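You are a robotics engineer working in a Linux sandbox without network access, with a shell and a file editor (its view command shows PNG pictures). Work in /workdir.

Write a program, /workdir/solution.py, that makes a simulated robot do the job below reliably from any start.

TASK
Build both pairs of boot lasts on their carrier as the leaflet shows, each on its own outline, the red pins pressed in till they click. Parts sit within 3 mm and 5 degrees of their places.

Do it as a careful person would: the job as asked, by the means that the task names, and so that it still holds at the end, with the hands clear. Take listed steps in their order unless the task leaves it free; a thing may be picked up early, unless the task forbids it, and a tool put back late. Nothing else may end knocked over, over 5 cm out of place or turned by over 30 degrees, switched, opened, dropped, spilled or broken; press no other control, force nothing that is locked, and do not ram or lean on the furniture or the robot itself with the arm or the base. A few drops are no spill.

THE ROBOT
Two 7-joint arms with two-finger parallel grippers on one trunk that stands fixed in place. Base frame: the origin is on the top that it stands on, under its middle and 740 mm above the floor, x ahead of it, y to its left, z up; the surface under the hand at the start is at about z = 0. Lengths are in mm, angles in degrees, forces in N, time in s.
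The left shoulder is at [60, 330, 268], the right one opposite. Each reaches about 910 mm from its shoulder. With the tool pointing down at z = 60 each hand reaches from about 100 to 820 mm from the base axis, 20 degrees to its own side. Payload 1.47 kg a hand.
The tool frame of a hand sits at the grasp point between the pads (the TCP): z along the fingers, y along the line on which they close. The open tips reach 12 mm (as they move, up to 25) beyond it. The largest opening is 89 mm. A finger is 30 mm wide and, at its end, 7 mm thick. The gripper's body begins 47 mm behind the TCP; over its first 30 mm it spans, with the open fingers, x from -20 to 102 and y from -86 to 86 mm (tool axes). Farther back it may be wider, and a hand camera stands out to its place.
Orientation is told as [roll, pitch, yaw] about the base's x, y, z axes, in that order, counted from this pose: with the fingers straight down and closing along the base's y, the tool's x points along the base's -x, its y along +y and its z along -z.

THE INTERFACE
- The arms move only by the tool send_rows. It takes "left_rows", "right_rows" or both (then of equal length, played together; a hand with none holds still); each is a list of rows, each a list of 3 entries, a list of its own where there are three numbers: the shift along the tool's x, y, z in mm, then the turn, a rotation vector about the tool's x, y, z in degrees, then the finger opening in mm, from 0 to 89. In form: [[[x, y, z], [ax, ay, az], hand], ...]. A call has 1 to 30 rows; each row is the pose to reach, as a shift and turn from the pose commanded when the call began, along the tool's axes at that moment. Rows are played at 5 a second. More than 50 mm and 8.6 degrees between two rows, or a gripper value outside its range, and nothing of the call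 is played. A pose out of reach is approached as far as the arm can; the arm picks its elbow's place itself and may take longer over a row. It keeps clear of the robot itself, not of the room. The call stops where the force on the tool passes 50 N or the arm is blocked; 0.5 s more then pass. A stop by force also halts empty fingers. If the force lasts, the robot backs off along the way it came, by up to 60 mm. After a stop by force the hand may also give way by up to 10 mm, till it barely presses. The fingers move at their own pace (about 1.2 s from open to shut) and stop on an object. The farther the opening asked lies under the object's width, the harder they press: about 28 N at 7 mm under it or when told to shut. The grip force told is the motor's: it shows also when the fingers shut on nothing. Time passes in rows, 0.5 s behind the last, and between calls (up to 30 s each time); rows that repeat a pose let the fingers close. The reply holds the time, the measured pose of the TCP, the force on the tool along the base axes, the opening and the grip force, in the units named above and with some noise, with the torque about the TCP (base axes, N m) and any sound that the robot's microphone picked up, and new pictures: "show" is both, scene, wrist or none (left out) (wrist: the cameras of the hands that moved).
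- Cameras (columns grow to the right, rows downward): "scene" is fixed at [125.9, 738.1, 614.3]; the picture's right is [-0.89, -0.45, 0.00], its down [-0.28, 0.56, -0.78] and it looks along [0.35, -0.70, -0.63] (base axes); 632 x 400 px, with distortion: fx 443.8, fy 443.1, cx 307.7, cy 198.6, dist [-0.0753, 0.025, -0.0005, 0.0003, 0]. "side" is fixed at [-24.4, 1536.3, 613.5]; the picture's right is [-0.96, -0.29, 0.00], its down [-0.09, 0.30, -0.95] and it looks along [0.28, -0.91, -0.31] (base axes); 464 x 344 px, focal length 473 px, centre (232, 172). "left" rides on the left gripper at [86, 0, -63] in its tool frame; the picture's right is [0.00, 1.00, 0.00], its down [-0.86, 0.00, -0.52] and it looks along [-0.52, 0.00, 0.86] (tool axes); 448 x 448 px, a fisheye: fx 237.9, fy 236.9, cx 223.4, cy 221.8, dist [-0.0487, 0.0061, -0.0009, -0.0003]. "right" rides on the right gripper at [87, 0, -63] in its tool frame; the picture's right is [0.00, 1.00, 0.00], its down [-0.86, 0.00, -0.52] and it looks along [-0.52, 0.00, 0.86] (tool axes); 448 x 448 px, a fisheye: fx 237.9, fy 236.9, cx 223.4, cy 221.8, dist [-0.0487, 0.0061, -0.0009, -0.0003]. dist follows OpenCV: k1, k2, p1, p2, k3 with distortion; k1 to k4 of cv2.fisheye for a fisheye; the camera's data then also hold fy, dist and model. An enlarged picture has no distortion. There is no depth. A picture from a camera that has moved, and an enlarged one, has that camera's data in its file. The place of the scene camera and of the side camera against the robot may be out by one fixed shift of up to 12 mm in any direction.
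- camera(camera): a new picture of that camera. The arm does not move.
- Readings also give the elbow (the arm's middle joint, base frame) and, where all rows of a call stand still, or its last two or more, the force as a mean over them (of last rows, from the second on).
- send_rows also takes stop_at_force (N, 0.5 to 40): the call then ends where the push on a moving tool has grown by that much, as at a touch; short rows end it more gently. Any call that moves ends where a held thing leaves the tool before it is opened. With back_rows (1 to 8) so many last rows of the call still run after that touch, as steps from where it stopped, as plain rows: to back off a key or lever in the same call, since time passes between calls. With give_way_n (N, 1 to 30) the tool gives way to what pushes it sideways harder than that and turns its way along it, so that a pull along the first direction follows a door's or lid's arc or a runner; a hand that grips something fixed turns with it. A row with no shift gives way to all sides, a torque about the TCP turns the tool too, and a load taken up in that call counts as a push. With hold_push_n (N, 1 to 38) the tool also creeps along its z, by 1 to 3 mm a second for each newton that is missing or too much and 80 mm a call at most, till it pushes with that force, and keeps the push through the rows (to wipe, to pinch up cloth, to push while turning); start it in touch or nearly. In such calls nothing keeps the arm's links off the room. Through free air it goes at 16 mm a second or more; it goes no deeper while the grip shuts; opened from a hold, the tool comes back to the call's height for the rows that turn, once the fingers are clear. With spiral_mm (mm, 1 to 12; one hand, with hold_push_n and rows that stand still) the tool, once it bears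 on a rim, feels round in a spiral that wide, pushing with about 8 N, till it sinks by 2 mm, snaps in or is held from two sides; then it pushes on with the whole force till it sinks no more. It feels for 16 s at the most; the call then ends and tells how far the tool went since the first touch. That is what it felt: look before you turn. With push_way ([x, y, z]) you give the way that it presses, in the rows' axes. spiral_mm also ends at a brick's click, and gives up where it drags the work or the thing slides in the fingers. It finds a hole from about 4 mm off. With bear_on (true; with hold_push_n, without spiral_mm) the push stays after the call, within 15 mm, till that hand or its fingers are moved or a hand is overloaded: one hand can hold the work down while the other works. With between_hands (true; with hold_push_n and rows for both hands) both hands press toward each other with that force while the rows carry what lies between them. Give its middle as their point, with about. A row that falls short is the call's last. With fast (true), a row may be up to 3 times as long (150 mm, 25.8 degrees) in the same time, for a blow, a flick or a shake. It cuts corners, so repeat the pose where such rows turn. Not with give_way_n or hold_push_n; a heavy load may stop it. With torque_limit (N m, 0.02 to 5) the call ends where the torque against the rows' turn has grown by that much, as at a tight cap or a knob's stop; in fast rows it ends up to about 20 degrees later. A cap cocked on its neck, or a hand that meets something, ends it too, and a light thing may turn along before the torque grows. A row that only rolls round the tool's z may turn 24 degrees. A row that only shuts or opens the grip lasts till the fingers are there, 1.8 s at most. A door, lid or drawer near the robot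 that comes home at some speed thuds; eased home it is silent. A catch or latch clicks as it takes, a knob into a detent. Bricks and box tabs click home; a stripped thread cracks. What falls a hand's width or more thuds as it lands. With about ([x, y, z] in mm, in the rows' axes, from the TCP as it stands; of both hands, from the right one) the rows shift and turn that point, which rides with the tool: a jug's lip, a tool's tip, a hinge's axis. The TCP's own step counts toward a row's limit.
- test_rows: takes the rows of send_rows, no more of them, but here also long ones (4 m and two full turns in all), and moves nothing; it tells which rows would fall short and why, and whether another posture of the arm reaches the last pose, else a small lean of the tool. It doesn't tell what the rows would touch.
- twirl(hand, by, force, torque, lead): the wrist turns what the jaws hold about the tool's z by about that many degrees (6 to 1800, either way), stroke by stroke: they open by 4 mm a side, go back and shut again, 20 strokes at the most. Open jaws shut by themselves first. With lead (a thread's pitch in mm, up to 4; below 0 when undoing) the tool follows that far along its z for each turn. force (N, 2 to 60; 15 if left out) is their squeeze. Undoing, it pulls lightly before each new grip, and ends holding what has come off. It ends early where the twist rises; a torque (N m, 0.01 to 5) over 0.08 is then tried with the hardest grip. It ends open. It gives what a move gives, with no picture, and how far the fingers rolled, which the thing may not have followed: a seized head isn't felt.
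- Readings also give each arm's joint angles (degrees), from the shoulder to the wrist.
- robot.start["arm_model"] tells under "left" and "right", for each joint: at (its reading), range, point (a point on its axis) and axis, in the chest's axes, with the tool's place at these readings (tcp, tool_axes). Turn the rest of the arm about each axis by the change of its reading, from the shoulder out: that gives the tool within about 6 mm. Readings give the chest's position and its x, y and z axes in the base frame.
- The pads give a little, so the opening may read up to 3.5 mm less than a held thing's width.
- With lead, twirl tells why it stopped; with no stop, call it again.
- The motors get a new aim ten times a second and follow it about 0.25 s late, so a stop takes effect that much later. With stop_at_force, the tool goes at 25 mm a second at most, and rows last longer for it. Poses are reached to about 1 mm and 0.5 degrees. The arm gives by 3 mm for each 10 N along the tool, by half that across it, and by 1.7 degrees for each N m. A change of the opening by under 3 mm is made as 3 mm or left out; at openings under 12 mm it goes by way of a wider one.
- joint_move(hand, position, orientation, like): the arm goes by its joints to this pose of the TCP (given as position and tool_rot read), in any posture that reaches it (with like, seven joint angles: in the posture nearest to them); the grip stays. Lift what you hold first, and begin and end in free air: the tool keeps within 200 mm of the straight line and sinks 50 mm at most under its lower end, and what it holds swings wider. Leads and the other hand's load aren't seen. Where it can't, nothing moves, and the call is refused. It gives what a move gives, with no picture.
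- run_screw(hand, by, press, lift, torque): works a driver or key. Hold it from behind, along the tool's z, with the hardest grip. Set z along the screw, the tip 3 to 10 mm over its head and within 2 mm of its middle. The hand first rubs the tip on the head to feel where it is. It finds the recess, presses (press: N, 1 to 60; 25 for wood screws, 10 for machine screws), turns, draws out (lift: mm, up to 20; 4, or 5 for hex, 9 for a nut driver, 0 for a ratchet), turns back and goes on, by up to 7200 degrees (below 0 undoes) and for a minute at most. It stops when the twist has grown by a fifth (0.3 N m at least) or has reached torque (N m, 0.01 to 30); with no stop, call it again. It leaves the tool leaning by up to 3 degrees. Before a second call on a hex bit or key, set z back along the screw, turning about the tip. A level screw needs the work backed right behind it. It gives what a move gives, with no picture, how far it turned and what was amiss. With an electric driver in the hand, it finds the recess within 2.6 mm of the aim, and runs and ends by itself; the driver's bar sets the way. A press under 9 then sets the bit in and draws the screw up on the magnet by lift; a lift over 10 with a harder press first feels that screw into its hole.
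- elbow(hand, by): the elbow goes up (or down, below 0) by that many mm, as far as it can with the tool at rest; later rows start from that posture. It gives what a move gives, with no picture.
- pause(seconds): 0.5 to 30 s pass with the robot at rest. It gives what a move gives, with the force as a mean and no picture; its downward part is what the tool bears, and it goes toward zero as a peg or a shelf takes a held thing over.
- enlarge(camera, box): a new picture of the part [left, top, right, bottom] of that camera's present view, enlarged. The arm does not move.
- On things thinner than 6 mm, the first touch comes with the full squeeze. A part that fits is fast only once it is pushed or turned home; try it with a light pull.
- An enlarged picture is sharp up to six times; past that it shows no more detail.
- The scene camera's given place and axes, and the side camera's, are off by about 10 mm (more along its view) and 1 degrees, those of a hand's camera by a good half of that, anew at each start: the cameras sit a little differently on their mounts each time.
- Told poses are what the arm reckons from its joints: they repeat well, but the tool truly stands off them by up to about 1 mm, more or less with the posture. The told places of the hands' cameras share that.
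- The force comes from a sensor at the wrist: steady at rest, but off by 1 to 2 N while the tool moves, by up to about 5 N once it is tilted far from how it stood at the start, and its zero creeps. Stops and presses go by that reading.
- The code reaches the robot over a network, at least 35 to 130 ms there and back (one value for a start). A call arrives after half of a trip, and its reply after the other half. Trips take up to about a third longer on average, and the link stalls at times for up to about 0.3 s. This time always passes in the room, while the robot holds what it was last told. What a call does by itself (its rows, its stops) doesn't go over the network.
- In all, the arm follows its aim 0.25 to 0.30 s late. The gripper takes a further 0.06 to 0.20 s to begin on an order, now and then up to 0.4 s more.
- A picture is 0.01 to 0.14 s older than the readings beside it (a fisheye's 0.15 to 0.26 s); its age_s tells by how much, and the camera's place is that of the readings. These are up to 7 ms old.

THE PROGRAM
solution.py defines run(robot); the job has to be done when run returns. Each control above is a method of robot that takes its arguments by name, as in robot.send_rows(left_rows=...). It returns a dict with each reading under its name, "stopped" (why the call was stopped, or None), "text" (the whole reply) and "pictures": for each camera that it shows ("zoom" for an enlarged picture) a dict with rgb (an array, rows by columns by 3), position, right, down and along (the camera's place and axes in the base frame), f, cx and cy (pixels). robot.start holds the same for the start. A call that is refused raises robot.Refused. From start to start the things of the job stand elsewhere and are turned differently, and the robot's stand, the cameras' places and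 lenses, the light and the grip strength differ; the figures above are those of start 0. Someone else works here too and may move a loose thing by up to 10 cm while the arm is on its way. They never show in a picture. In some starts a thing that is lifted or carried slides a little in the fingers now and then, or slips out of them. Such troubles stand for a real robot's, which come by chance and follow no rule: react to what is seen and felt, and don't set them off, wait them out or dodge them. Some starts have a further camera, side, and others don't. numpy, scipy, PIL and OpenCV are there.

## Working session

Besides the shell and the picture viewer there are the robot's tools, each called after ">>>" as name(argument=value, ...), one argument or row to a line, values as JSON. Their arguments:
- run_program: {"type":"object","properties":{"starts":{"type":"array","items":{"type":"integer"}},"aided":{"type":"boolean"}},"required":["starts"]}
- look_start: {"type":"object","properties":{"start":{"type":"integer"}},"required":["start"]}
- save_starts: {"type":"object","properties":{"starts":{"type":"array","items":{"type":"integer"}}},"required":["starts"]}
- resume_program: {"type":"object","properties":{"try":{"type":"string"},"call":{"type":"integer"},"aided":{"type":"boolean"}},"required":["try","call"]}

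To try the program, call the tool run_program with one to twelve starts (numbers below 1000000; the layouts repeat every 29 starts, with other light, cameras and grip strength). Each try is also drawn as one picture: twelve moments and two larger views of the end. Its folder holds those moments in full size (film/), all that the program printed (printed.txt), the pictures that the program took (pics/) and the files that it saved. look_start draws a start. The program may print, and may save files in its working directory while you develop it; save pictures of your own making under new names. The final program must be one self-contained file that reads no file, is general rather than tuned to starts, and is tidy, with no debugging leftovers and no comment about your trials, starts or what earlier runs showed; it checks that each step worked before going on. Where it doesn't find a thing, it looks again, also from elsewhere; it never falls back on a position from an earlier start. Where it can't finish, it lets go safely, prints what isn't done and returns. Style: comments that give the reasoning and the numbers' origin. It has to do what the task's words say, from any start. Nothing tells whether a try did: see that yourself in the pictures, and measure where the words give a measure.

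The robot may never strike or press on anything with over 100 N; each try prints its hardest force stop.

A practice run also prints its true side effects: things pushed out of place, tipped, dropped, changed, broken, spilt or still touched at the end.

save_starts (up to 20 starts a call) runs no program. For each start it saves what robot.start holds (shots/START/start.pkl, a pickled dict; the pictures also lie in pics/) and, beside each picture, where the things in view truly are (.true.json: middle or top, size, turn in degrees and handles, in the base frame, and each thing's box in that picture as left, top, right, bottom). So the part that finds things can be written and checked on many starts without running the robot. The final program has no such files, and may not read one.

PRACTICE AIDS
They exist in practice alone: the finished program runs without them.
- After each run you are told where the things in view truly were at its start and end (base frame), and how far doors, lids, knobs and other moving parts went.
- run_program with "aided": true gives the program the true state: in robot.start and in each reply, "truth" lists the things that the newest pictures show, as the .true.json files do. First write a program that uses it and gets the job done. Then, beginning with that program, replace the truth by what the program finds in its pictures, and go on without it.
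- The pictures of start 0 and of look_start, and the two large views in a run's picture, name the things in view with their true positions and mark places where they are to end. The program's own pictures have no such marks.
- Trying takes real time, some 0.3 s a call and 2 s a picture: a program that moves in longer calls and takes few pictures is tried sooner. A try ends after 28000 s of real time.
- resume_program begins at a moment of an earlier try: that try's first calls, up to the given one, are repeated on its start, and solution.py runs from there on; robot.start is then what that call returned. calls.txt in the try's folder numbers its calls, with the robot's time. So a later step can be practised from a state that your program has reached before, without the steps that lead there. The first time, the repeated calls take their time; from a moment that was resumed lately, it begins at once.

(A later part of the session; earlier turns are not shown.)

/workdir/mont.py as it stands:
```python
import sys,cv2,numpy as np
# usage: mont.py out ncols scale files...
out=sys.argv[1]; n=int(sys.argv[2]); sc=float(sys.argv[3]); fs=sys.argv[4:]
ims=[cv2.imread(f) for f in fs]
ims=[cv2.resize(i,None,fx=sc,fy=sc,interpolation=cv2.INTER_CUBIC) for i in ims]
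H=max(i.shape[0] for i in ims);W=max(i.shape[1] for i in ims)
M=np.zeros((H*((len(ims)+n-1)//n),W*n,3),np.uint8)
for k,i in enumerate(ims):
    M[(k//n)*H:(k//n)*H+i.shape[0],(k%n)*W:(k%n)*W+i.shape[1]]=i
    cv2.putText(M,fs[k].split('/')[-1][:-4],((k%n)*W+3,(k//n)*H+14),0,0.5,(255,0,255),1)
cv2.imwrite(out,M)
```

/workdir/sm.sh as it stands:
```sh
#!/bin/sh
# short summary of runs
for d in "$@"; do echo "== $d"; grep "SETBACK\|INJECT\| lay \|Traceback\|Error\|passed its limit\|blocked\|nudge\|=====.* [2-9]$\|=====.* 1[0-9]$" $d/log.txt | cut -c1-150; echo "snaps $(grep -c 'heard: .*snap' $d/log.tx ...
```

>>> run_program(
  starts=[1,2,3,5],
)

```text
start 1: the program ran to its end; ended at 1817 s after 995 calls; force stops 0; side effects: none; picture: runs/039_start1/film.png
truly, at the start (base frame, mm): last carrier middle [406.0, -1.0, 14.0], turned -79.0 degrees; yellow heel piece middle [443.0, 336.0, 42.0], turned 14.0 degrees; yellow left forepart middle [306.0, -269.0, 25.0], turned 12.0 degrees; yellow instep block middle [362.0, 216.0, 27.0], turned 14.0 degrees; yellow heel piece middle [530.0, -230.0, 42.0], turned 7.0 degrees; yellow right forepart middle [219.0, 298.0, 25.0], turned 9.0 degrees; yellow instep block middle [448.0, -352.0, 27.0], turned 7.0 degrees; blue heel piece middle [459.0, 233.0, 42.0], turned 12.0 degrees; blue left forepart middle [332.0, -373.0, 26.0], turned 10.0 degrees; blue instep block middle [343.0, 320.0, 27.0], turned 12.0 degrees; blue heel piece middle [544.0, -334.0, 42.0], turned 6.0 degrees; blue right forepart middle [245.0, 196.0, 26.0], turned 8.0 degrees; blue instep block middle [431.0, -247.0, 27.0], turned 6.0 degrees; red lock pin middle [312.0, 261.0, 28.0], turned 101.0 degrees; red lock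 pin middle [401.0, 277.0, 28.0], turned 101.0 degrees; red lock pin middle [399.0, -307.0, 28.0], turned 99.0 degrees
truly, at the end (base frame, mm): last carrier middle [406.0, -1.0, 14.0], turned -79.0 degrees; yellow heel piece middle [357.0, 30.0, 49.0], turned 11.0 degrees; yellow left forepart middle [411.0, 120.0, 32.0], turned 11.0 degrees; yellow instep block middle [400.0, 39.0, 64.0], turned 10.0 degrees; yellow heel piece middle [342.0, 109.0, 49.0], turned 11.0 degrees; yellow right forepart middle [425.0, 45.0, 32.0], turned 11.0 degrees; yellow instep block middle [385.0, 117.0, 64.0], turned 11.0 degrees; blue heel piece middle [383.0, -128.0, 49.0], turned 11.0 degrees; blue left forepart middle [448.0, -37.0, 34.0], turned 10.0 degrees; blue instep block middle [415.0, -41.0, 64.0], turned 10.0 degrees; blue heel piece middle [369.0, -49.0, 49.0], turned 10.0 degrees; blue right forepart middle [461.0, -111.0, 34.0], turned 10.0 degrees; blue instep block middle [430.0, -119.0, 64.0], turned 10.0 degrees; red lock pin middle [394.0, 119.0, 52.0], turned 105.0 degrees; red lock pin middle [424.0, -39.0, 53.0], turned -179.0 degrees; red lock pin middle [409.0, 40.0, 52.0], turned 136.0 degrees
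real 2059 calls 995 sim 1817.4

start 2: the program ran to its end; ended at 2620 s after 1330 calls; force stops 0; side effects: none; picture: runs/039_start2/film.png
truly, at the start (base frame, mm): last carrier middle [278.0, -139.0, 14.0], turned -174.0 degrees; yellow heel piece middle [485.0, 177.0, 42.0], turned 2.0 degrees; yellow left forepart middle [242.0, -394.0, 25.0], turned 5.0 degrees; yellow instep block middle [383.0, 75.0, 27.0], turned 2.0 degrees; yellow heel piece middle [468.0, -384.0, 42.0], turned 0.0 degrees; yellow right forepart middle [258.0, 184.0, 25.0], turned -3.0 degrees; yellow instep block middle [371.0, -495.0, 27.0], turned 0.0 degrees; blue heel piece middle [481.0, 73.0, 42.0], turned 0.0 degrees; blue left forepart middle [253.0, -501.0, 26.0], turned 3.0 degrees; blue instep block middle [384.0, 181.0, 27.0], turned 0.0 degrees; blue heel piece middle [469.0, -489.0, 42.0], turned -1.0 degrees; blue right forepart middle [264.0, 78.0, 26.0], turned -4.0 degrees; blue instep block middle [368.0, -389.0, 27.0], turned -1.0 degrees; red lock pin middle [342.0, 129.0, 28.0], turned 89.0 degrees; red lock pin middle [432.0, 127.0, 28.0], turned 89.0 degrees; red lock pin middle [328.0, -443.0, 28.0], turned 92.0 degrees
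truly, at the end (base frame, mm): last carrier middle [278.0, -139.0, 14.0], turned -174.0 degrees; yellow heel piece middle [394.0, -84.0, 49.0], turned -84.0 degrees; yellow left forepart middle [399.0, -154.0, 32.0], turned -85.0 degrees; yellow instep block middle [317.0, -137.0, 64.0], turned -85.0 degrees; yellow heel piece middle [313.0, -92.0, 49.0], turned -85.0 degrees; yellow right forepart middle [321.0, -163.0, 32.0], turned -85.0 degrees; yellow instep block middle [398.0, -128.0, 64.0], turned -84.0 degrees; blue heel piece middle [233.0, -97.0, 49.0], turned -85.0 degrees; blue left forepart middle [239.0, -176.0, 34.0], turned -85.0 degrees; blue instep block middle [237.0, -144.0, 64.0], turned -85.0 degrees; blue heel piece middle [154.0, -105.0, 49.0], turned -84.0 degrees; blue right forepart middle [164.0, -184.0, 34.0], turned -85.0 degrees; blue instep block middle [159.0, -151.0, 64.0], turned -84.0 degrees; red lock pin middle [399.0, -137.0, 52.0], turned -175.0 degrees; red lock pin middle [610.0, 259.0, 7.0], turned -120.0 degrees; red lock pin middle [318.0, -146.0, 52.0], turned 9.0 degrees
solution.py:1526: UserWarning: Gimbal lock detected. Setting third angle to zero since it is not possible to uniquely determine all angles.
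  log("grasp", cost, arm.side, part.frame, "tool", tool, "hold", grasp.hold, grasp.width)
Not done: pin of the blue left last, pin of the blue right last. The last trouble: the fingers cannot get at the part.
real 3004 calls 1330 sim 2619.6

start 3: the program ran to its end; ended at 2901 s after 1439 calls; force stops 0; side effects: none; picture: runs/039_start3/film.png
truly, at the start (base frame, mm): last carrier middle [400.0, -17.0, 14.0], turned -97.0 degrees; yellow heel piece middle [533.0, 302.0, 42.0], turned -5.0 degrees; yellow left forepart middle [239.0, -239.0, 25.0], turned -6.0 degrees; yellow instep block middle [418.0, 214.0, 27.0], turned -5.0 degrees; yellow heel piece middle [464.0, -273.0, 42.0], turned -11.0 degrees; yellow right forepart middle [309.0, 338.0, 25.0], turned -10.0 degrees; yellow instep block middle [347.0, -363.0, 27.0], turned -11.0 degrees; blue heel piece middle [514.0, 199.0, 42.0], turned -7.0 degrees; blue left forepart middle [230.0, -347.0, 26.0], turned -8.0 degrees; blue instep block middle [433.0, 319.0, 27.0], turned -7.0 degrees; blue heel piece middle [444.0, -376.0, 42.0], turned -12.0 degrees; blue right forepart middle [300.0, 233.0, 26.0], turned -11.0 degrees; blue instep block middle [364.0, -258.0, 27.0], turned -12.0 degrees; red lock pin middle [385.0, 273.0, 28.0], turned 82.0 degrees; red lock pin middle [474.0, 260.0, 28.0], turned 82.0 degrees; red lock pin middle [315.0, -305.0, 28.0], turned 81.0 degrees
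truly, at the end (base frame, mm): last carrier middle [400.0, -17.0, 14.0], turned -97.0 degrees; yellow heel piece middle [362.0, 27.0, 49.0], turned -7.0 degrees; yellow left forepart middle [442.0, 98.0, 32.0], turned -7.0 degrees; yellow instep block middle [416.0, 103.0, 64.0], turned -7.0 degrees; yellow heel piece middle [372.0, 108.0, 49.0], turned -7.0 degrees; yellow right forepart middle [432.0, 21.0, 32.0], turned -7.0 degrees; yellow instep block middle [406.0, 22.0, 64.0], turned -7.0 degrees; blue heel piece middle [350.0, -52.0, 49.0], turned -7.0 degrees; blue left forepart middle [428.0, -63.0, 34.0], turned -7.0 degrees; blue instep block middle [397.0, -57.0, 64.0], turned -7.0 degrees; blue heel piece middle [340.0, -131.0, 49.0], turned -8.0 degrees; blue right forepart middle [420.0, -138.0, 34.0], turned -6.0 degrees; blue instep block middle [387.0, -137.0, 64.0], turned -7.0 degrees; red lock pin middle [425.0, 102.0, 52.0], turned 76.0 degrees; red lock pin middle [127.0, 362.0, 7.0], turned 45.0 degrees; red lock pin middle [315.0, -304.0, 28.0], turned 81.0 degrees
solution.py:1526: UserWarning: Gimbal lock detected. Setting third angle to zero since it is not possible to uniquely determine all angles.
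  log("grasp", cost, arm.side, part.frame, "tool", tool, "hold", grasp.hold, grasp.width)
Not done: pin of the yellow right last, pin of the blue left last, pin of the blue right last. The last trouble: the part is out of reach.
real 3255 calls 1439 sim 2901.0

start 5: the program ran to its end; ended at 1817 s after 951 calls; force stops 0; side effects: none; picture: runs/039_start5/film.png
truly, at the start (base frame, mm): last carrier middle [395.0, -18.0, 14.0], turned -83.0 degrees; yellow heel piece middle [452.0, 316.0, 42.0], turned 10.0 degrees; yellow left forepart middle [287.0, -269.0, 25.0], turned 4.0 degrees; yellow instep block middle [364.0, 201.0, 27.0], turned 10.0 degrees; yellow heel piece middle [514.0, -262.0, 42.0], turned -1.0 degrees; yellow right forepart middle [226.0, 292.0, 25.0], turned 5.0 degrees; yellow instep block middle [415.0, -372.0, 27.0], turned -1.0 degrees; blue heel piece middle [461.0, 213.0, 42.0], turned 8.0 degrees; blue left forepart middle [297.0, -376.0, 26.0], turned 2.0 degrees; blue instep block middle [351.0, 307.0, 27.0], turned 8.0 degrees; blue heel piece middle [513.0, -367.0, 42.0], turned -2.0 degrees; blue right forepart middle [246.0, 188.0, 26.0], turned 4.0 degrees; blue instep block middle [414.0, -266.0, 27.0], turned -2.0 degrees; red lock pin middle [317.0, 249.0, 28.0], turned 97.0 degrees; red lock pin middle [406.0, 260.0, 28.0], turned 97.0 degrees; red lock pin middle [373.0, -320.0, 28.0], turned 91.0 degrees
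truly, at the end (base frame, mm): last carrier middle [395.0, -18.0, 14.0], turned -83.0 degrees; yellow heel piece middle [347.0, 16.0, 49.0], turned 7.0 degrees; yellow left forepart middle [407.0, 103.0, 32.0], turned 7.0 degrees; yellow instep block middle [391.0, 22.0, 64.0], turned 8.0 degrees; yellow heel piece middle [337.0, 95.0, 49.0], turned 7.0 degrees; yellow right forepart middle [416.0, 26.0, 32.0], turned 7.0 degrees; yellow instep block middle [382.0, 101.0, 64.0], turned 8.0 degrees; blue heel piece middle [354.0, -63.0, 49.0], turned 7.0 degrees; blue left forepart middle [433.0, -56.0, 34.0], turned 7.0 degrees; blue instep block middle [400.0, -58.0, 64.0], turned 7.0 degrees; blue heel piece middle [364.0, -143.0, 49.0], turned 7.0 degrees; blue right forepart middle [443.0, -132.0, 34.0], turned 7.0 degrees; blue instep block middle [411.0, -138.0, 64.0], turned 7.0 degrees; red lock pin middle [419.0, -137.0, 52.0], turned 100.0 degrees; red lock pin middle [409.0, -56.0, 52.0], turned 94.0 degrees; red lock pin middle [399.0, 23.0, 52.0], turned 87.0 degrees
real 2084 calls 951 sim 1816.5
```

```bash
cd /workdir && for s in 1 5; do ./sm.sh runs/039_start$s | grep -v "INJECT\|injected\|=====.* 2$" | cut -c1-110; done; for s in 2 3; do ./sm.sh runs/039_start$s | grep -v "INJECT\|injected\|=====.* 2$" | cut -c1-110 | awk '{k=$3" "$4" "$5" "$6" "$7" "$8} k==p{n++; next} {if(n)print "   x"n+1; n=0; p=k; print}' | head -60; done
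```

```text
== runs/039_start1
 96  154.1 nudge left [331.3 350.2  56.3]r[180.   0.   0.] [35.  0.  0.]
103  180.8 SETBACK build the fingers cannot get at the part
111  193.4 SETBACK build the part is not where it was
111  193.4 ===== ('heel piece', 1) yellow heel piece 3
119  206.2 SETBACK build the part is not where it was
119  206.2 ===== ('heel piece', 1) yellow heel piece 4
127  218.1 SETBACK build the part is not where it was
185  317.0 lay 24.57 [221.6 -81.   25. ]r[175.    9.6 -85.6] part [ 186.  -103.1   23.1]r[-94.6  -5.2 -84.4]
191  337.1 ===== ('heel piece', 3) blue heel piece 3
207  364.9 lay 24.58 [223.2 -75.8  33.9]r[-174.7    2.6  -53.9] part [265.6 -82.9  23.1]r[-94.6  -5.2  35.6]
211  380.5 ===== ('heel piece', 3) blue heel piece 4
228  414.5 lay 8.03 [220.  -53.9  41.1]r[179.5  37.1  89.6] part [190.  -65.5   1.3]r[ -6.9   0.  180. ]
233  434.0 ===== ('heel piece', 1) yellow heel piece 5
243  457.1 ===== ('heel piece', 1) yellow heel piece 6
258  483.1 lay 13.94 [198.5  34.1  40.2]r[-180.   -68.6 -119.4] part [168.9  37.4  11. ]r[ -6.9   0.  150. ]
263  501.2 ===== ('heel piece', 1) yellow heel piece 7
293  558.5 ===== ('heel piece', 3) blue heel piece 5
339  643.9 SETBACK build the part slipped out of the fingers
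339  643.9 ===== ('forepart', 0) yellow left forepart 3
390  743.0 SETBACK build the robot refused: it found no way there; nothing moved
390  743.0 lay 6.70 [ 221.1 -106.3   30.4]r[-179.7  -15.2  -90.4] part [ 221.5 -142.4    0. ]r[ 0.  0. 90.]
392  746.8 SETBACK lay_down the robot refused: it found no way there; nothing moved
392  746.8 lay 6.76 [ 226.  -102.2   30.4]r[-179.7  -15.2  -30.4] part [ 257.5 -119.9    0. ]r[  0.   0. 150.]
394  750.0 SETBACK lay_down the robot refused: it found no way there; nothing moved
394  750.0 lay 6.84 [ 224.1 -104.9   30.4]r[-179.7  -15.2  -60.4] part [ 242.5 -136.     0. ]r[  0.   0. 120.]
400  768.4 ===== ('forepart', 1) yellow right forepart 3
558 1067.9 SETBACK build the seat is not as it was
558 1067.9 lay 6.43 [222.8 -65.3  33.6]r[179.9   0.3  60.1] part [211.3 -85.  -30. ]r[ 0.  0. 60.]
562 1081.8 ===== ('heel piece', 0) yellow heel piece 3
564 1085.5 ===== ('instep block', 0) yellow instep block 3
593 1141.5 nudge left [384.  318.4  43.5]r[ 180.    0. -105.] [ -9.1 -33.8   0. ]
599 1161.9 SETBACK build the fingers cannot get at the part
613 1185.5 ===== ('instep block', 1) yellow instep block 3
781 1468.5    STOP stopped in row 22 (left hand): the arm was blocked; the commanded pose is now the measured
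784 1471.3 SETBACK build the fingers did not get round the part
788 1478.2    STOP stopped in row 21 (left hand): the arm was blocked; the commanded pose is now the measured
791 1480.9 SETBACK build the fingers did not get round the part
791 1480.9 ===== ('pin', 1) red pin 3
795 1487.5    STOP stopped in row 20 (left hand): the arm was blocked (hand on something outside); the comman
798 1490.2 SETBACK build the fingers did not get round the part
798 1490.2 ===== ('pin', 1) red pin 4
802 1497.0    STOP stopped in row 21 (left hand): the arm was blocked; the commanded pose is now the measured
805 1499.7 SETBACK build the fingers did not get round the part
809 1507.0    STOP stopped in row 23 (left hand): the arm was blocked; the commanded pose is now the measured
812 1509.8 SETBACK build the fingers did not get round the part
816 1517.0    STOP stopped in row 20 (left hand): the arm was blocked; the commanded pose is now the measured
819 1519.8 SETBACK build the fingers did not get round the part
819 1519.8 ===== ('pin', 2) red pin 3
826 1535.3 ===== ('pin', 2) red pin 4
952 1742.6 ===== ('pin', 1) red pin 5
959 1755.4 ===== ('pin', 1) red pin 6
snaps 4 in 19 sunk 18
== runs/039_start5
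 96  154.9 nudge left [351.2 346.   39.4]r[180.   0. -15.] [33.8 -9.1  0. ]
103  182.2 SETBACK build the fingers cannot get at the part
116  207.6 ===== ('heel piece', 1) yellow heel piece 3
130  236.5 lay 14.11 [ 198.5 -115.3   40.9]r[ 179.5  -68.9 -119.5] part [ 168.9 -112.6   11. ]r[ -6.9   0.  15
135  254.3 ===== ('heel piece', 1) yellow heel piece 4
226  421.7 nudge right [ 439.9 -270.7   58.3]r[180.   0. -90.] [ -0. -35.   0.]
232  445.7 SETBACK build the fingers cannot get at the part
232  445.7 ===== ('heel piece', 3) blue heel piece 3
245  473.3 SETBACK build the fingers did not get round the part
245  473.3 ===== ('heel piece', 3) blue heel piece 4
252  484.4 SETBACK build the fingers did not get round the part
252  484.4 ===== ('heel piece', 3) blue heel piece 5
259  495.5 SETBACK build the fingers did not get round the part
259  495.5 ===== ('heel piece', 3) blue heel piece 6
266  506.7 SETBACK build the fingers did not get round the part
266  506.7 ===== ('heel piece', 3) blue heel piece 7
273  517.9 SETBACK build the fingers did not get round the part
273  517.9 ===== ('heel piece', 3) blue heel piece 8
283  538.6 lay 24.46 [194.7  -3.6  40.9]r[-175.2    2.2   66.2] part [178.3  36.   23.1]r[-94.6  -5.2 155.6]
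287  555.0 ===== ('heel piece', 3) blue heel piece 9
297  576.9 SETBACK hover the robot refused: it found no way there; nothing moved
304  591.5 SETBACK build the part is not where it was
304  591.5 ===== ('heel piece', 3) blue heel piece 10
318  619.6 lay 9.99 [198.7 -55.3  33.7]r[-178.5  -62.  -120.6] part [166.3 -51.1   1.3]r[ -6.9   0.  150. ]
322  634.8 ===== ('heel piece', 3) blue heel piece 11
574 1136.1 lay 15.79 [201.9  67.5  45.8]r[ 172.6  -71.5 -120.1] part [215.9  60.1  -4.1]r[-24.8   0.  150. ]
579 1153.2 ===== ('instep block', 1) yellow instep block 3
684 1347.4 lay 9.90 [197.8 -23.8  27.4]r[-180.   -58.2  120.3] part [215.8 -20.  -16.7]r[  24.8    0.  -150. ]
689 1361.1 SETBACK build the robot refused: it found no way there; nothing moved
689 1361.1 lay 9.72 [197.8   6.2  27.4]r[-180.   -58.2  120.3] part [215.8  10.  -16.7]r[  24.8    0.  -150. ]
693 1376.4 ===== ('instep block', 3) blue instep block 3
snaps 4 in 16 sunk 16
== runs/039_start2
174  292.7 SETBACK build the part does not find its way in
174  292.7 lay 7.72 [550.9 305.3  40.9]r[179.7  32.8 -88.5] part [577.  315.5   1.2]r[-6.9  0.   0. ]
178  308.2 ===== ('heel piece', 1) yellow heel piece 3
224  389.0 SETBACK build the part is not where it was
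224  389.0 ===== ('heel piece', 2) blue heel piece 3
279  474.2 lay 24.16 [ 497.6 -267.7   32.6]r[174.3   3.5  54.1] part [ 535.6 -267.1   23.1]r[ 94.6  -5.2 -35.6
283  488.6 ===== ('heel piece', 3) blue heel piece 3
296  511.7 lay 7.56 [ 489.7 -294.9   39.8]r[179.1  38.4 -89.7] part [ 460.  -284.5    1.3]r[  6.9   0.  180. ]
301  531.3 ===== ('heel piece', 3) blue heel piece 4
546 1027.4 lay 16.07 [622.1 180.7  34.8]r[179.7 -65.2 -29.7] part [629.9 195.9  -0.8]r[ -24.8    0.  -120. ]
552 1047.6 ===== ('instep block', 1) yellow instep block 3
635 1201.4 lay 10.66 [ 585.2 -460.3   28.2]r[178.5 -60.2   1.4] part [ 561.2 -460.     9. ]r[ 0. 45.  0.]
640 1222.4 ===== ('instep block', 3) blue instep block 3
724 1387.6 SETBACK build the robot refused: it found no way there; nothing moved
724 1387.6 lay 0.16 [ 490. -280.   61.]r[180.   0.  30.] part [ 480.1 -285.3    0. ]r[ 0.3  0.  29.9]
730 1407.8 ===== ('pin', 0) red pin 3
847 1601.3 nudge right [331.8 -10.1  25.5]r[180.   0.  15.] [33.8  9.1  0. ]
853 1621.5 SETBACK build the fingers cannot get at the part
853 1621.5 ===== ('pin', 2) red pin 3
879 1660.0 SETBACK build the fingers did not get round the part
879 1660.0 ===== ('pin', 2) red pin 4
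887 1677.9 SETBACK build the fingers did not get round the part
   x2
901 1711.9 nudge left [443.7  13.3  22.8]r[180.   0.  90.] [-35.   0.   0.]
908 1736.9 SETBACK build the fingers cannot get at the part
908 1736.9 ===== ('pin', 3) red pin 3
932 1776.6 SETBACK build the fingers did not get round the part
932 1776.6 ===== ('pin', 3) red pin 4
940 1793.9 SETBACK build the fingers did not get round the part
940 1793.9 ===== ('pin', 2) red pin 5
948 1811.7 SETBACK build the fingers did not get round the part
948 1811.7 ===== ('pin', 2) red pin 6
956 1829.3 SETBACK build the fingers did not get round the part
956 1829.3 ===== ('pin', 2) red pin 7
964 1847.1 SETBACK build the fingers did not get round the part
964 1847.1 ===== ('pin', 2) red pin 8
972 1862.4 lay 27.29 [116.8  27.8  36.4]r[-179.2   37.9  -29.9] part [150.2   8.3   6.7]r[  0.  -82.5 -30. ]
976 1877.5 ===== ('pin', 3) red pin 5
997 1920.0 SETBACK hover the part is out of reach
   x2
1015 1967.5 ===== ('pin', 3) red pin 6
1039 2015.5 lay 25.20 [576.7 290.2  27.8]r[-179.9    7.8    0.2] part [603.3 290.    4.4]r[  0.  -82.5  -0. ]
1043 2031.1 ===== ('pin', 3) red pin 7
1078 2094.6 lay 24.83 [562.4 279.3  30.2]r[ 179.5  -15.4 -150. ] part [600.2 301.7   2.7]r[  0.  -82.5  30. ]
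1082 2098.9 SETBACK build the robot refused: it found no way there; nothing moved
1082 2098.9 lay 24.83 [559.4 289.5  30.2]r[ 179.5  -15.4 -180. ] part [603.3 290.    2.7]r[  0.  -82.5  -0. ]
1086 2111.6 ===== ('pin', 3) red pin 8
1113 2161.4 lay 24.66 [526.3 320.3  30.4]r[-179.8    7.9    0. ] part [573.3 320.    2.7]r[  0.  -82.5  -0. ]
1117 2173.9 ===== ('pin', 2) red pin 9
1147 2229.5 SETBACK build the robot refused: it found no way there; nothing moved
1147 2229.5 lay 25.68 [559.9 290.6  33.4]r[-180.   -37.1   -0.4] part [603.3 290.    2.7]r[  0.  -82.5  -0. ]
1149 2236.3 SETBACK lay_down the robot refused: it found no way there; nothing moved
1149 2236.3 lay 25.68 [563.  300.6  33.4]r[-180.   -37.1  -30.4] part [600.2 278.3   2.7]r[  0.  -82.5 -30. ]
1156 2256.3 ===== ('pin', 2) red pin 10
1174 2281.9 nudge left [543.3 316.9  26.1]r[180.   0. -30.] [ 30.3 -17.5   0. ]
1180 2302.0 SETBACK build the fingers cannot get at the part
1180 2302.0 ===== ('pin', 2) red pin 11
1204 2344.1 lay 24.62 [570.2 320.9  28.8]r[178.6  -8.2   0.6] part [526.7 320.    2.7]r[  0.  -82.5 180. ]
1208 2360.8 ===== ('pin', 2) red pin 12
== runs/039_start3
188  320.2 lay 24.54 [219.7  81.5  46.8]r[-179.8    7.1   89.3] part [182.8  80.   60. ]r[ 90. -90.  90.]
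193  339.2 ===== ('heel piece', 3) blue heel piece 3
286  524.3 SETBACK build the part slipped out of the fingers
286  524.3 ===== ('forepart', 1) yellow right forepart 3
614 1114.6 SETBACK build the fingers did not get round the part
   x2
622 1132.4 ===== ('pin', 1) red pin 3
631 1158.9 SETBACK build the fingers did not close on the part
631 1158.9 ===== ('pin', 1) red pin 4
655 1199.2 SETBACK build the fingers did not get round the part
   x2
689 1269.0 ===== ('pin', 2) red pin 3
691 1273.5 SETBACK survey the robot refused: it found no way there; nothing moved
   x17
740 1369.4 SETBACK build it is nowhere to be seen
740 1369.4 ===== ('pin', 2) red pin 4
763 1411.5 SETBACK hover the part is out of reach
   x8
784 1460.5 nudge right [139.  319.7  28.9]r[-180.    0.  105.] [-9.1 33.8  0. ]
786 1469.8 SETBACK build the part is out of reach
801 1499.8 nudge right [136.6 320.2  26.5]r[180.   0. -75.] [-9.1 33.8  0. ]
806 1516.2 SETBACK build the part is out of reach
823 1548.6 nudge right [136.8 321.8  27.6]r[-180.    0. -165.] [-9.1 33.8  0. ]
829 1567.5 SETBACK build the part is out of reach
829 1567.5 ===== ('pin', 3) red pin 3
847 1601.9 nudge right [136.5 321.7  27.1]r[180.   0.  15.] [-9.1 33.8  0. ]
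852 1618.5 SETBACK build the part is out of reach
852 1618.5 ===== ('pin', 3) red pin 4
870 1651.4 nudge right [116.9 330.2  24.7]r[180.   0. 165.] [ 9.1 33.8  0. ]
875 1668.0 SETBACK build the part is out of reach
875 1668.0 ===== ('pin', 1) red pin 5
892 1701.1 nudge right [118.2 330.3  27.7]r[180.   0.  75.] [ 9.1 33.8  0. ]
897 1717.4 SETBACK build the part is out of reach
897 1717.4 ===== ('pin', 1) red pin 6
915 1750.8 nudge right [116.6 332.3  24.9]r[ 180.    0. -105.] [ 9.1 33.8  0. ]
921 1771.5 SETBACK build the part is out of reach
921 1771.5 ===== ('pin', 1) red pin 7
941 1810.5 nudge right [118.3 331.9  27.2]r[180.   0. -15.] [ 9.1 33.8  0. ]
944 1824.6 SETBACK build the part is out of reach
944 1824.6 ===== ('pin', 1) red pin 8
963 1859.8 nudge right [107.3 342.7  26.8]r[180.   0.  45.] [24.7 24.7  0. ]
967 1874.6 SETBACK build the part is out of reach
967 1874.6 ===== ('pin', 2) red pin 5
986 1909.3 nudge right [108.9 343.6  27.1]r[180.   0. 135.] [24.7 24.7  0. ]
989 1923.1 SETBACK build the part is out of reach
989 1923.1 ===== ('pin', 2) red pin 6
1009 1957.7 nudge right [154.4 333.8  24.1]r[180.   0. 135.] [-24.7  24.7   0. ]
1012 1971.7 SETBACK build the part is out of reach
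1012 1971.7 ===== ('pin', 2) red pin 7
1032 2006.8 nudge right [154.4 332.7  25.8]r[180.   0. -45.] [-24.7  24.7   0. ]
1035 2020.7 SETBACK build the part is out of reach
1035 2020.7 ===== ('pin', 2) red pin 8
1055 2055.2 nudge right [153.4 334.7  24.4]r[-180.    0. -135.] [-24.7  24.7   0. ]
1059 2071.4 SETBACK build the part is out of reach
1059 2071.4 ===== ('pin', 3) red pin 5
1079 2108.7 nudge right [108.8 343.6  27.6]r[-180.    0. -135.] [24.7 24.7  0. ]
1083 2125.1 SETBACK build the part is out of reach
1083 2125.1 ===== ('pin', 3) red pin 6
1105 2162.6 nudge right [107.6 345.5  24.5]r[180.   0. -45.] [24.7 24.7  0. ]
```

```bash
cd /workdir && L(){ awk -v a=$2 -v b=$3 '$1>=a && $1<=b' runs/039_start$1/log.txt | grep -v "spot red 0.*None" | cut -c1-${4:-190}; echo; }; L 1 387 396; L 2 722 726; L 3 686 693; L 5 295 297; L 5 686 689; L 2 1079 1082
```

```text
387  736.4    fit yellow right forepart 0.96 [ 0.4  0.1 -0.2]r[ 0.3 -0.3 -0. ]
388  738.5 gripped 50.97 51.50
389  743.0    J left [149.1, -22.3, -108.2, 112.6, -9.8, 70.0, -124.1] [417.2, 42.2, 187.0] [-0.2, 15.2, 10.3]
390  743.0 SETBACK build the robot refused: it found no way there; nothing moved
390  743.0 lay 6.70 [ 221.1 -106.3   30.4]r[-179.7  -15.2  -90.4] part [ 221.5 -142.4    0. ]r[ 0.  0. 90.]
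391  746.8    J left [162.6, 39.2, -103.7, 132.0, 57.1, 58.0, -62.5] [220.9, -105.9, 187.3] [-0.1, 15.3, 89.6]
392  746.8 SETBACK lay_down the robot refused: it found no way there; nothing moved
392  746.8 lay 6.76 [ 226.  -102.2   30.4]r[-179.7  -15.2  -30.4] part [ 257.5 -119.9    0. ]r[  0.   0. 150.]
394  750.0 SETBACK lay_down the robot refused: it found no way there; nothing moved
394  750.0 lay 6.84 [ 224.1 -104.9   30.4]r[-179.7  -15.2  -60.4] part [ 242.5 -136.     0. ]r[  0.   0. 120.]

722 1385.7    J right [-91.3, 16.5, 125.0, 128.9, -15.0, 61.8, 98.5] [419.5, -123.0, 213.1] [0.3, -0.3, 123.6]
724 1387.6 SETBACK build the robot refused: it found no way there; nothing moved
724 1387.6 lay 0.16 [ 490. -280.   61.]r[180.   0.  30.] part [ 480.1 -285.3    0. ]r[ 0.3  0.  29.9]
725 1392.3    J right [-84.2, 40.3, 105.3, 122.9, -40.5, 74.3, 8.6] [490.2, -280.1, 217.9] [0.1, 0.1, -150.1]

687 1265.2    fit red pin 0.96 [ 0.4 -0.4 -0.3]r[0.1 0.7 0.1]
688 1267.4 gripped 13.79 18.00
689 1269.0    STOP stopped in row 3 (left hand): the held thing left the tool; the commanded pose is now the 
689 1269.0 INJECT 5
689 1269.0 SETBACK build injected
689 1269.0 ===== ('pin', 2) red pin 3
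690 1273.5    J left [154.7, -47.5, -108.0, 64.8, 135.4, -94.5, -136.0] [533.2, 278.6, 289.8] [0.2, 0.1, -170.4]
691 1273.5 SETBACK survey the robot refused: it found no way there; nothing moved
692 1277.9    J left [66.1, -10.0, -71.1, 109.7, 169.8, -74.0, -67.3] [364.4, 405.0, 290.8] [0.0, 0.3, -65.4]
693 1277.9 SETBACK survey the robot refused: it found no way there; nothing moved

296  576.9    J left [-41.4, -39.6, 112.3, 106.2, 0.6, 96.4, 126.6] [199.7, -12.5, 186.5] [-6.4, 51.1, -119.4]
297  576.9 SETBACK hover the robot refused: it found no way there; nothing moved
297  576.9 grasp 62.44 left [179.3  35.8  25.7]r[-96.2  -4.1 155.9] tool [194.1  -6.4  35.7]r[ 175.3   28.7 -116.4] hold [-22.6  30.   26.2]r[112.5  -0.   90. ] 59.99

686 1358.0    J right [79.6, -76.9, -60.3, 181.1, -90.2, 52.5, 59.6] [278.6, -127.6, 140.0] [-2.7, 35.5, -146.6]
686 1358.0    TEXT right hand out of reach, approached as far as the arm can: row 10 (row 10: joint 4 at its end (1 is at the shoulder); short by 7.0 mm and 5.0 degrees)
687 1359.2    J right [79.5, -76.8, -60.3, 181.1, -90.2, 52.5, 59.6] [278.8, -127.8, 140.0] [-2.7, 35.4, -146.6]
687 1359.2    TEXT right hand out of reach, approached as far as the arm can: row 3 (row 3: the arm would meet the robot's body; short by 8.0 mm and 5.0 degrees)
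689 1361.1 SETBACK build the robot refused: it found no way there; nothing moved
689 1361.1 lay 9.72 [197.8   6.2  27.4]r[-180.   -58.2  120.3] part [215.8  10.  -16.7]r[  24.8    0.  -150. ]

1079 2097.1    TEXT left hand out of reach, approached as far as the arm can: row 8 (row 8: joint 5, 6 at its end (1 is at the shoulder); short by 6.0 mm and 3.0 degrees)
1080 2098.0    TEXT left hand out of reach, approached as far as the arm can: row 1 (row 1: joint 5, 6 at its end (1 is at the shoulder); short by 7.0 mm and 4.0 degrees)
1081 2098.9    TEXT left hand out of reach, approached as far as the arm can: row 1 (row 1: joint 5, 6 at its end (1 is at the shoulder); short by 7.0 mm and 0.0 degrees)
1082 2098.9 SETBACK build the robot refused: it found no way there; nothing moved
1082 2098.9 lay 24.83 [559.4 289.5  30.2]r[ 179.5  -15.4 -180. ] part [603.3 290.    2.7]r[  0.  -82.5  -0. ]
```

```bash
cd /workdir && L(){ awk -v a=$2 -v b=$3 '$1>=a && $1<=b' runs/039_start$1/log.txt | grep -v "spot red 0.*None\|   J \|fit carrier\|=====" | cut -c1-${4:-170}; echo; }; L 1 103 119; L 1 776 795; L 5 238 259; L 2 870 887;  python3 mont.py /tmp/m.png 4 0.6 runs/039_start1/o108_*rec* runs/039_start1/o111_* runs/039_start1/o783* runs/039_start5/o238*rec* runs/039_start5/o244* runs/039_start2/o876* runs/039_start2/o878*
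```

```text
103  180.8 SETBACK build the fingers cannot get at the part
108  185.5 spot yellow 0 [427.9 346.9  35. ] ('yellow heel piece', 0.914179104477612) [429.9 366.3  88.7]r[167.3  -3.4  97.8]
108  185.5 grasp 77.69 left [429.9 366.3  88.7]r[167.3  -3.4  97.8] tool [437.8 352.5  61.2]r[164.8  33.   88.6] hold [ -3.6   0.  -31.6]r[ 0.  37.5  0. ] 39.27
111  193.4    fit yellow heel piece 0.03 [-2.3 -0.1 -0.3]r[1.2 0.3 1.9]
111  193.4 SETBACK build the part is not where it was
116  200.9 spot yellow 0 [430.  346.6  35. ] ('yellow heel piece', 1.0) [447.8 373.5  22.5]r[-91.  -11.5  93.5]
116  200.9 grasp 75.93 left [447.8 373.5  22.5]r[-91.  -11.5  93.5] tool [411.5 354.2  30.6]r[179.   11.   93.1] hold [18.5 37.2  5.3]r[90.  22.5 -0. ] 74.36
119  206.2    fit yellow heel piece 0.21 [-5.8  2.9 -1.9]r[-3.7 -0.5  5.6]
119  206.2 SETBACK build the part is not where it was

776 1454.5    fit red pin 0.98 [ 1.3 -0.6  1. ]r[-0.5 -1.7  0. ]
776 1454.5 seated 0.98 [ 2.2 -0.8  0.6]r[-0.7 -3.5  0.1] 1
776 1454.5 grasp 56.95 left [396.8 253.3   7.9]r[ -9.3 -86.7 174.7] tool [443.8 241.   32.5]r[180.  -49.3 165.4] hold [13.  -0.  52.8]r[-180.    37.5    0. ] 13.79
780 1463.6    fit red pin 0.67 [-1.1 -2.  -1.1]r[-5.5 -1.   0.1]
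781 1468.5    STOP stopped in row 22 (left hand): the arm was blocked; the commanded pose is now the measured
781 1468.5    TEXT the left wrist leant on something, up to 18 N
783 1469.6    fit red pin 0.85 [ 1.1  1.6 -0.2]r[ 2.8  0.1 -0. ]
784 1471.3 SETBACK build the fingers did not get round the part
784 1471.3 grasp 60.03 left [395.5 254.1   7.9]r[ -3.4 -87.6 166.1] tool [442.2 239.5  31.8]r[180.  -50.1 162.6] hold [13.  -0.  52.8]r[-180.    37.5    0. ] 13.79
787 1473.4    fit red pin 0.91 [3.4 0.9 0.2]r[ 0.8 -2.2 -0. ]
788 1478.2    STOP stopped in row 21 (left hand): the arm was blocked; the commanded pose is now the measured
788 1478.2    TEXT the left wrist leant on something, up to 18 N
789 1479.2    TEXT the left wrist leant on something, up to 7 N
790 1479.2    fit red pin 0.94 [1.5 0.2 0.6]r[-0.1 -0.7  0.1]
791 1480.9    TEXT the left wrist leant on something, up to 7 N
791 1480.9 SETBACK build the fingers did not get round the part
791 1480.9 grasp 63.33 left [395.8 252.8  12.8]r[-174.   -89.4  -22.6] tool [443.8 238.5  34.1]r[-180.   -53.1  163.4] hold [13.  -0.  52.8]r[-180.    37.5    0. ] 13.79
794 1483.0    fit red pin 0.88 [-1.  -0.3 -0.7]r[ 0.1 -0.2 -0. ]
795 1487.5    STOP stopped in row 20 (left hand): the arm was blocked (hand on something outside); the comman
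795 1487.5    TEXT the left wrist leant on something, up to 25 N

238  451.4 spot blue 0 [ 437.4 -357.7   35. ] ('blue heel piece', 1.0) [ 466.9 -379.9   30.8]r[-96.9  -3.9  24.9]
238  451.4 grasp 61.96 right [ 466.9 -379.9   30.8]r[-96.9  -3.9  24.9] tool [ 425.3 -363.3   40.5]r[175.5  29.3 112.7] hold [-22.6  30.   26.2]r[112.5  -0.   90. ] 59.99
241  464.7    fit blue heel piece 0.76 [-0.5  1.4  0.4]r[-0.3  0.2 -0.5]
242  470.5    STOP stopped in row 25 (right hand): the force on the tool changed by as much as was asked; the
244  471.6    fit blue heel piece 0.88 [ 0.1  1.2 -0.3]r[ 0.4 -0.2  0.1]
245  473.3 SETBACK build the fingers did not get round the part
245  473.3 grasp 64.96 right [ 466.8 -380.2   28.2]r[-96.7  -4.3  25. ] tool [ 425.2 -363.7   37.8]r[175.   29.1 112.5] hold [-22.6  30.   26.2]r[112.5  -0.   90. ] 59.99
248  475.9    fit blue heel piece 0.80 [ 0.  -1.4  0.2]r[-0.3  0.1 -0.2]
249  481.6    STOP stopped in row 25 (right hand): the force on the tool changed by as much as was asked; the
251  482.7    fit blue heel piece 0.89 [-0.5  1.1 -0.1]r[ 0.2 -0.2  0.2]
252  484.4 SETBACK build the fingers did not get round the part
252  484.4 grasp 67.96 right [ 466.3 -380.2   28.5]r[-96.8  -4.3  25.1] tool [ 424.7 -363.8   38. ]r[175.1  29.2 112.7] hold [-22.6  30.   26.2]r[112.5  -0.   90. ] 59.99
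255  487.0    fit blue heel piece 0.80 [ 0.3 -1.   0.3]r[-0.2  0.  -0.3]
256  492.7    STOP stopped in row 25 (right hand): the force on the tool changed by as much as was asked; the
258  493.8    fit blue heel piece 0.88 [ 0.4  0.8 -0.3]r[ 0.2 -0.2  0.1]
259  495.5 SETBACK build the fingers did not get round the part
259  495.5 grasp 70.97 right [ 466.9 -379.9   28.7]r[-96.8  -4.4  25.3] tool [ 425.2 -363.7   38.3]r[175.   29.2 112.8] hold [-22.6  30.   26.2]r[112.5  -0.   90. ] 59.99

872 1644.9 grasp 74.93 right [425.1  18.5   6.5]r[-105.9  -89.3  121.4] tool [394.7  10.1  26.9]r[180.   -0.2  15.5] hold [31.5 -0.  20.5]r[-180.   90.    0.] 13.95
875 1651.1    fit red pin 0.79 [-1.   0.1  0.9]r[-1.2 -0.3  0.1]
876 1657.2    STOP stopped in row 26 (right hand): the force on the tool changed by as much as was asked; the
878 1658.2    fit red pin 0.94 [ 1.2  0.8 -0.5]r[ 1.1 -0.2  0. ]
879 1660.0 SETBACK build the fingers did not get round the part
879 1660.0 grasp 75.23 right [424.4  19.3   6.7]r[-167.5  -89.3 -177.1] tool [393.8  10.9  26.8]r[-180.     0.7 -164.6] hold [-31.5   0.   20.5]r[-0. 90.  0.] 13.95
883 1669.2    fit red pin 0.94 [-2.4 -0.7 -1.3]r[0.1 1.7 0.1]
884 1675.1    STOP stopped in row 26 (right hand): the force on the tool changed by as much as was asked; the
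886 1676.1    fit red pin 0.94 [ 2.2 -0.3  0.7]r[-0.2 -1.3  0.3]
887 1677.9 SETBACK build the fingers did not get round the part
887 1677.9 grasp 77.85 left [425.4  18.6   6.5]r[-127.7  -89.4  143. ] tool [391.3   9.3  30.1]r[-180.   -37.2 -164.6] hold [-42.3  -0.   -2.5]r[ 0.  52.5  0. ] 13.79
[ WARN:0@0.011] global loadsave.cpp:275 findDecoder imread_('runs/039_start2/o876*'): can't open/read file: check file path/integrity
Traceback (most recent call last):
  File "/workdir/mont.py", line 5, in <module>
    ims=[cv2.resize(i,None,fx=sc,fy=sc,interpolation=cv2.INTER_CUBIC) for i in ims]
         ~~~~~~~~~~^^^^^^^^^^^^^^^^^^^^^^^^^^^^^^^^^^^^^^^^^^^^^^^^^^
cv2.error: OpenCV(4.12.0) /io/opencv/modules/imgproc/src/resize.cpp:4208: error: (-215:Assertion failed) !ssize.empty() in function 'resize'
```

View /tmp/m.png

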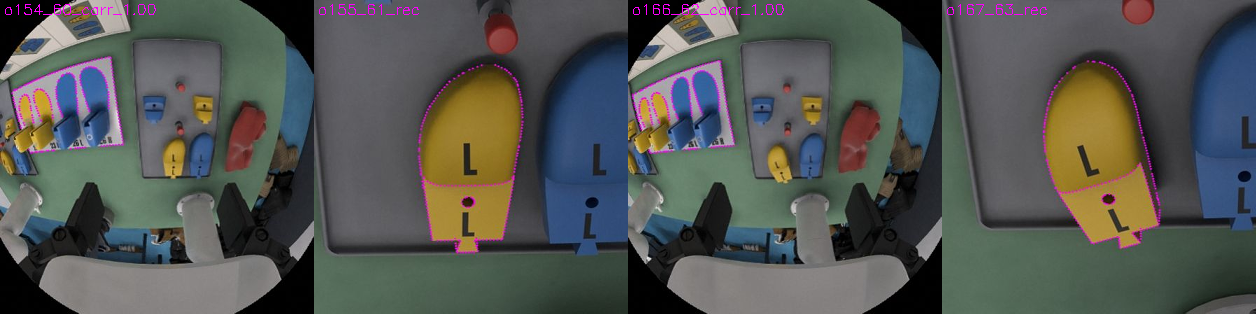

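```bash
cd /workdir && python3 mont.py /tmp/m.png 4 0.65 $(ls runs/039_start1/o108_*rec* runs/039_start1/o116_* runs/039_start1/o119_* runs/039_start1/o783* runs/039_start5/o238*rec* runs/039_start5/o244* runs/039_start2/o875* runs/039_start2/o878* 2>/dev/null); grep "^77[7-9] .*  J \|^786 .*  J " runs/039_start1/log.txt
```

```text
777 1462.4    J left [18.9, 31.6, -3.9, 92.9, -1.8, 102.9, 175.2] [443.4, 236.7, 137.7] [0.0, 47.5, -19.9]
```

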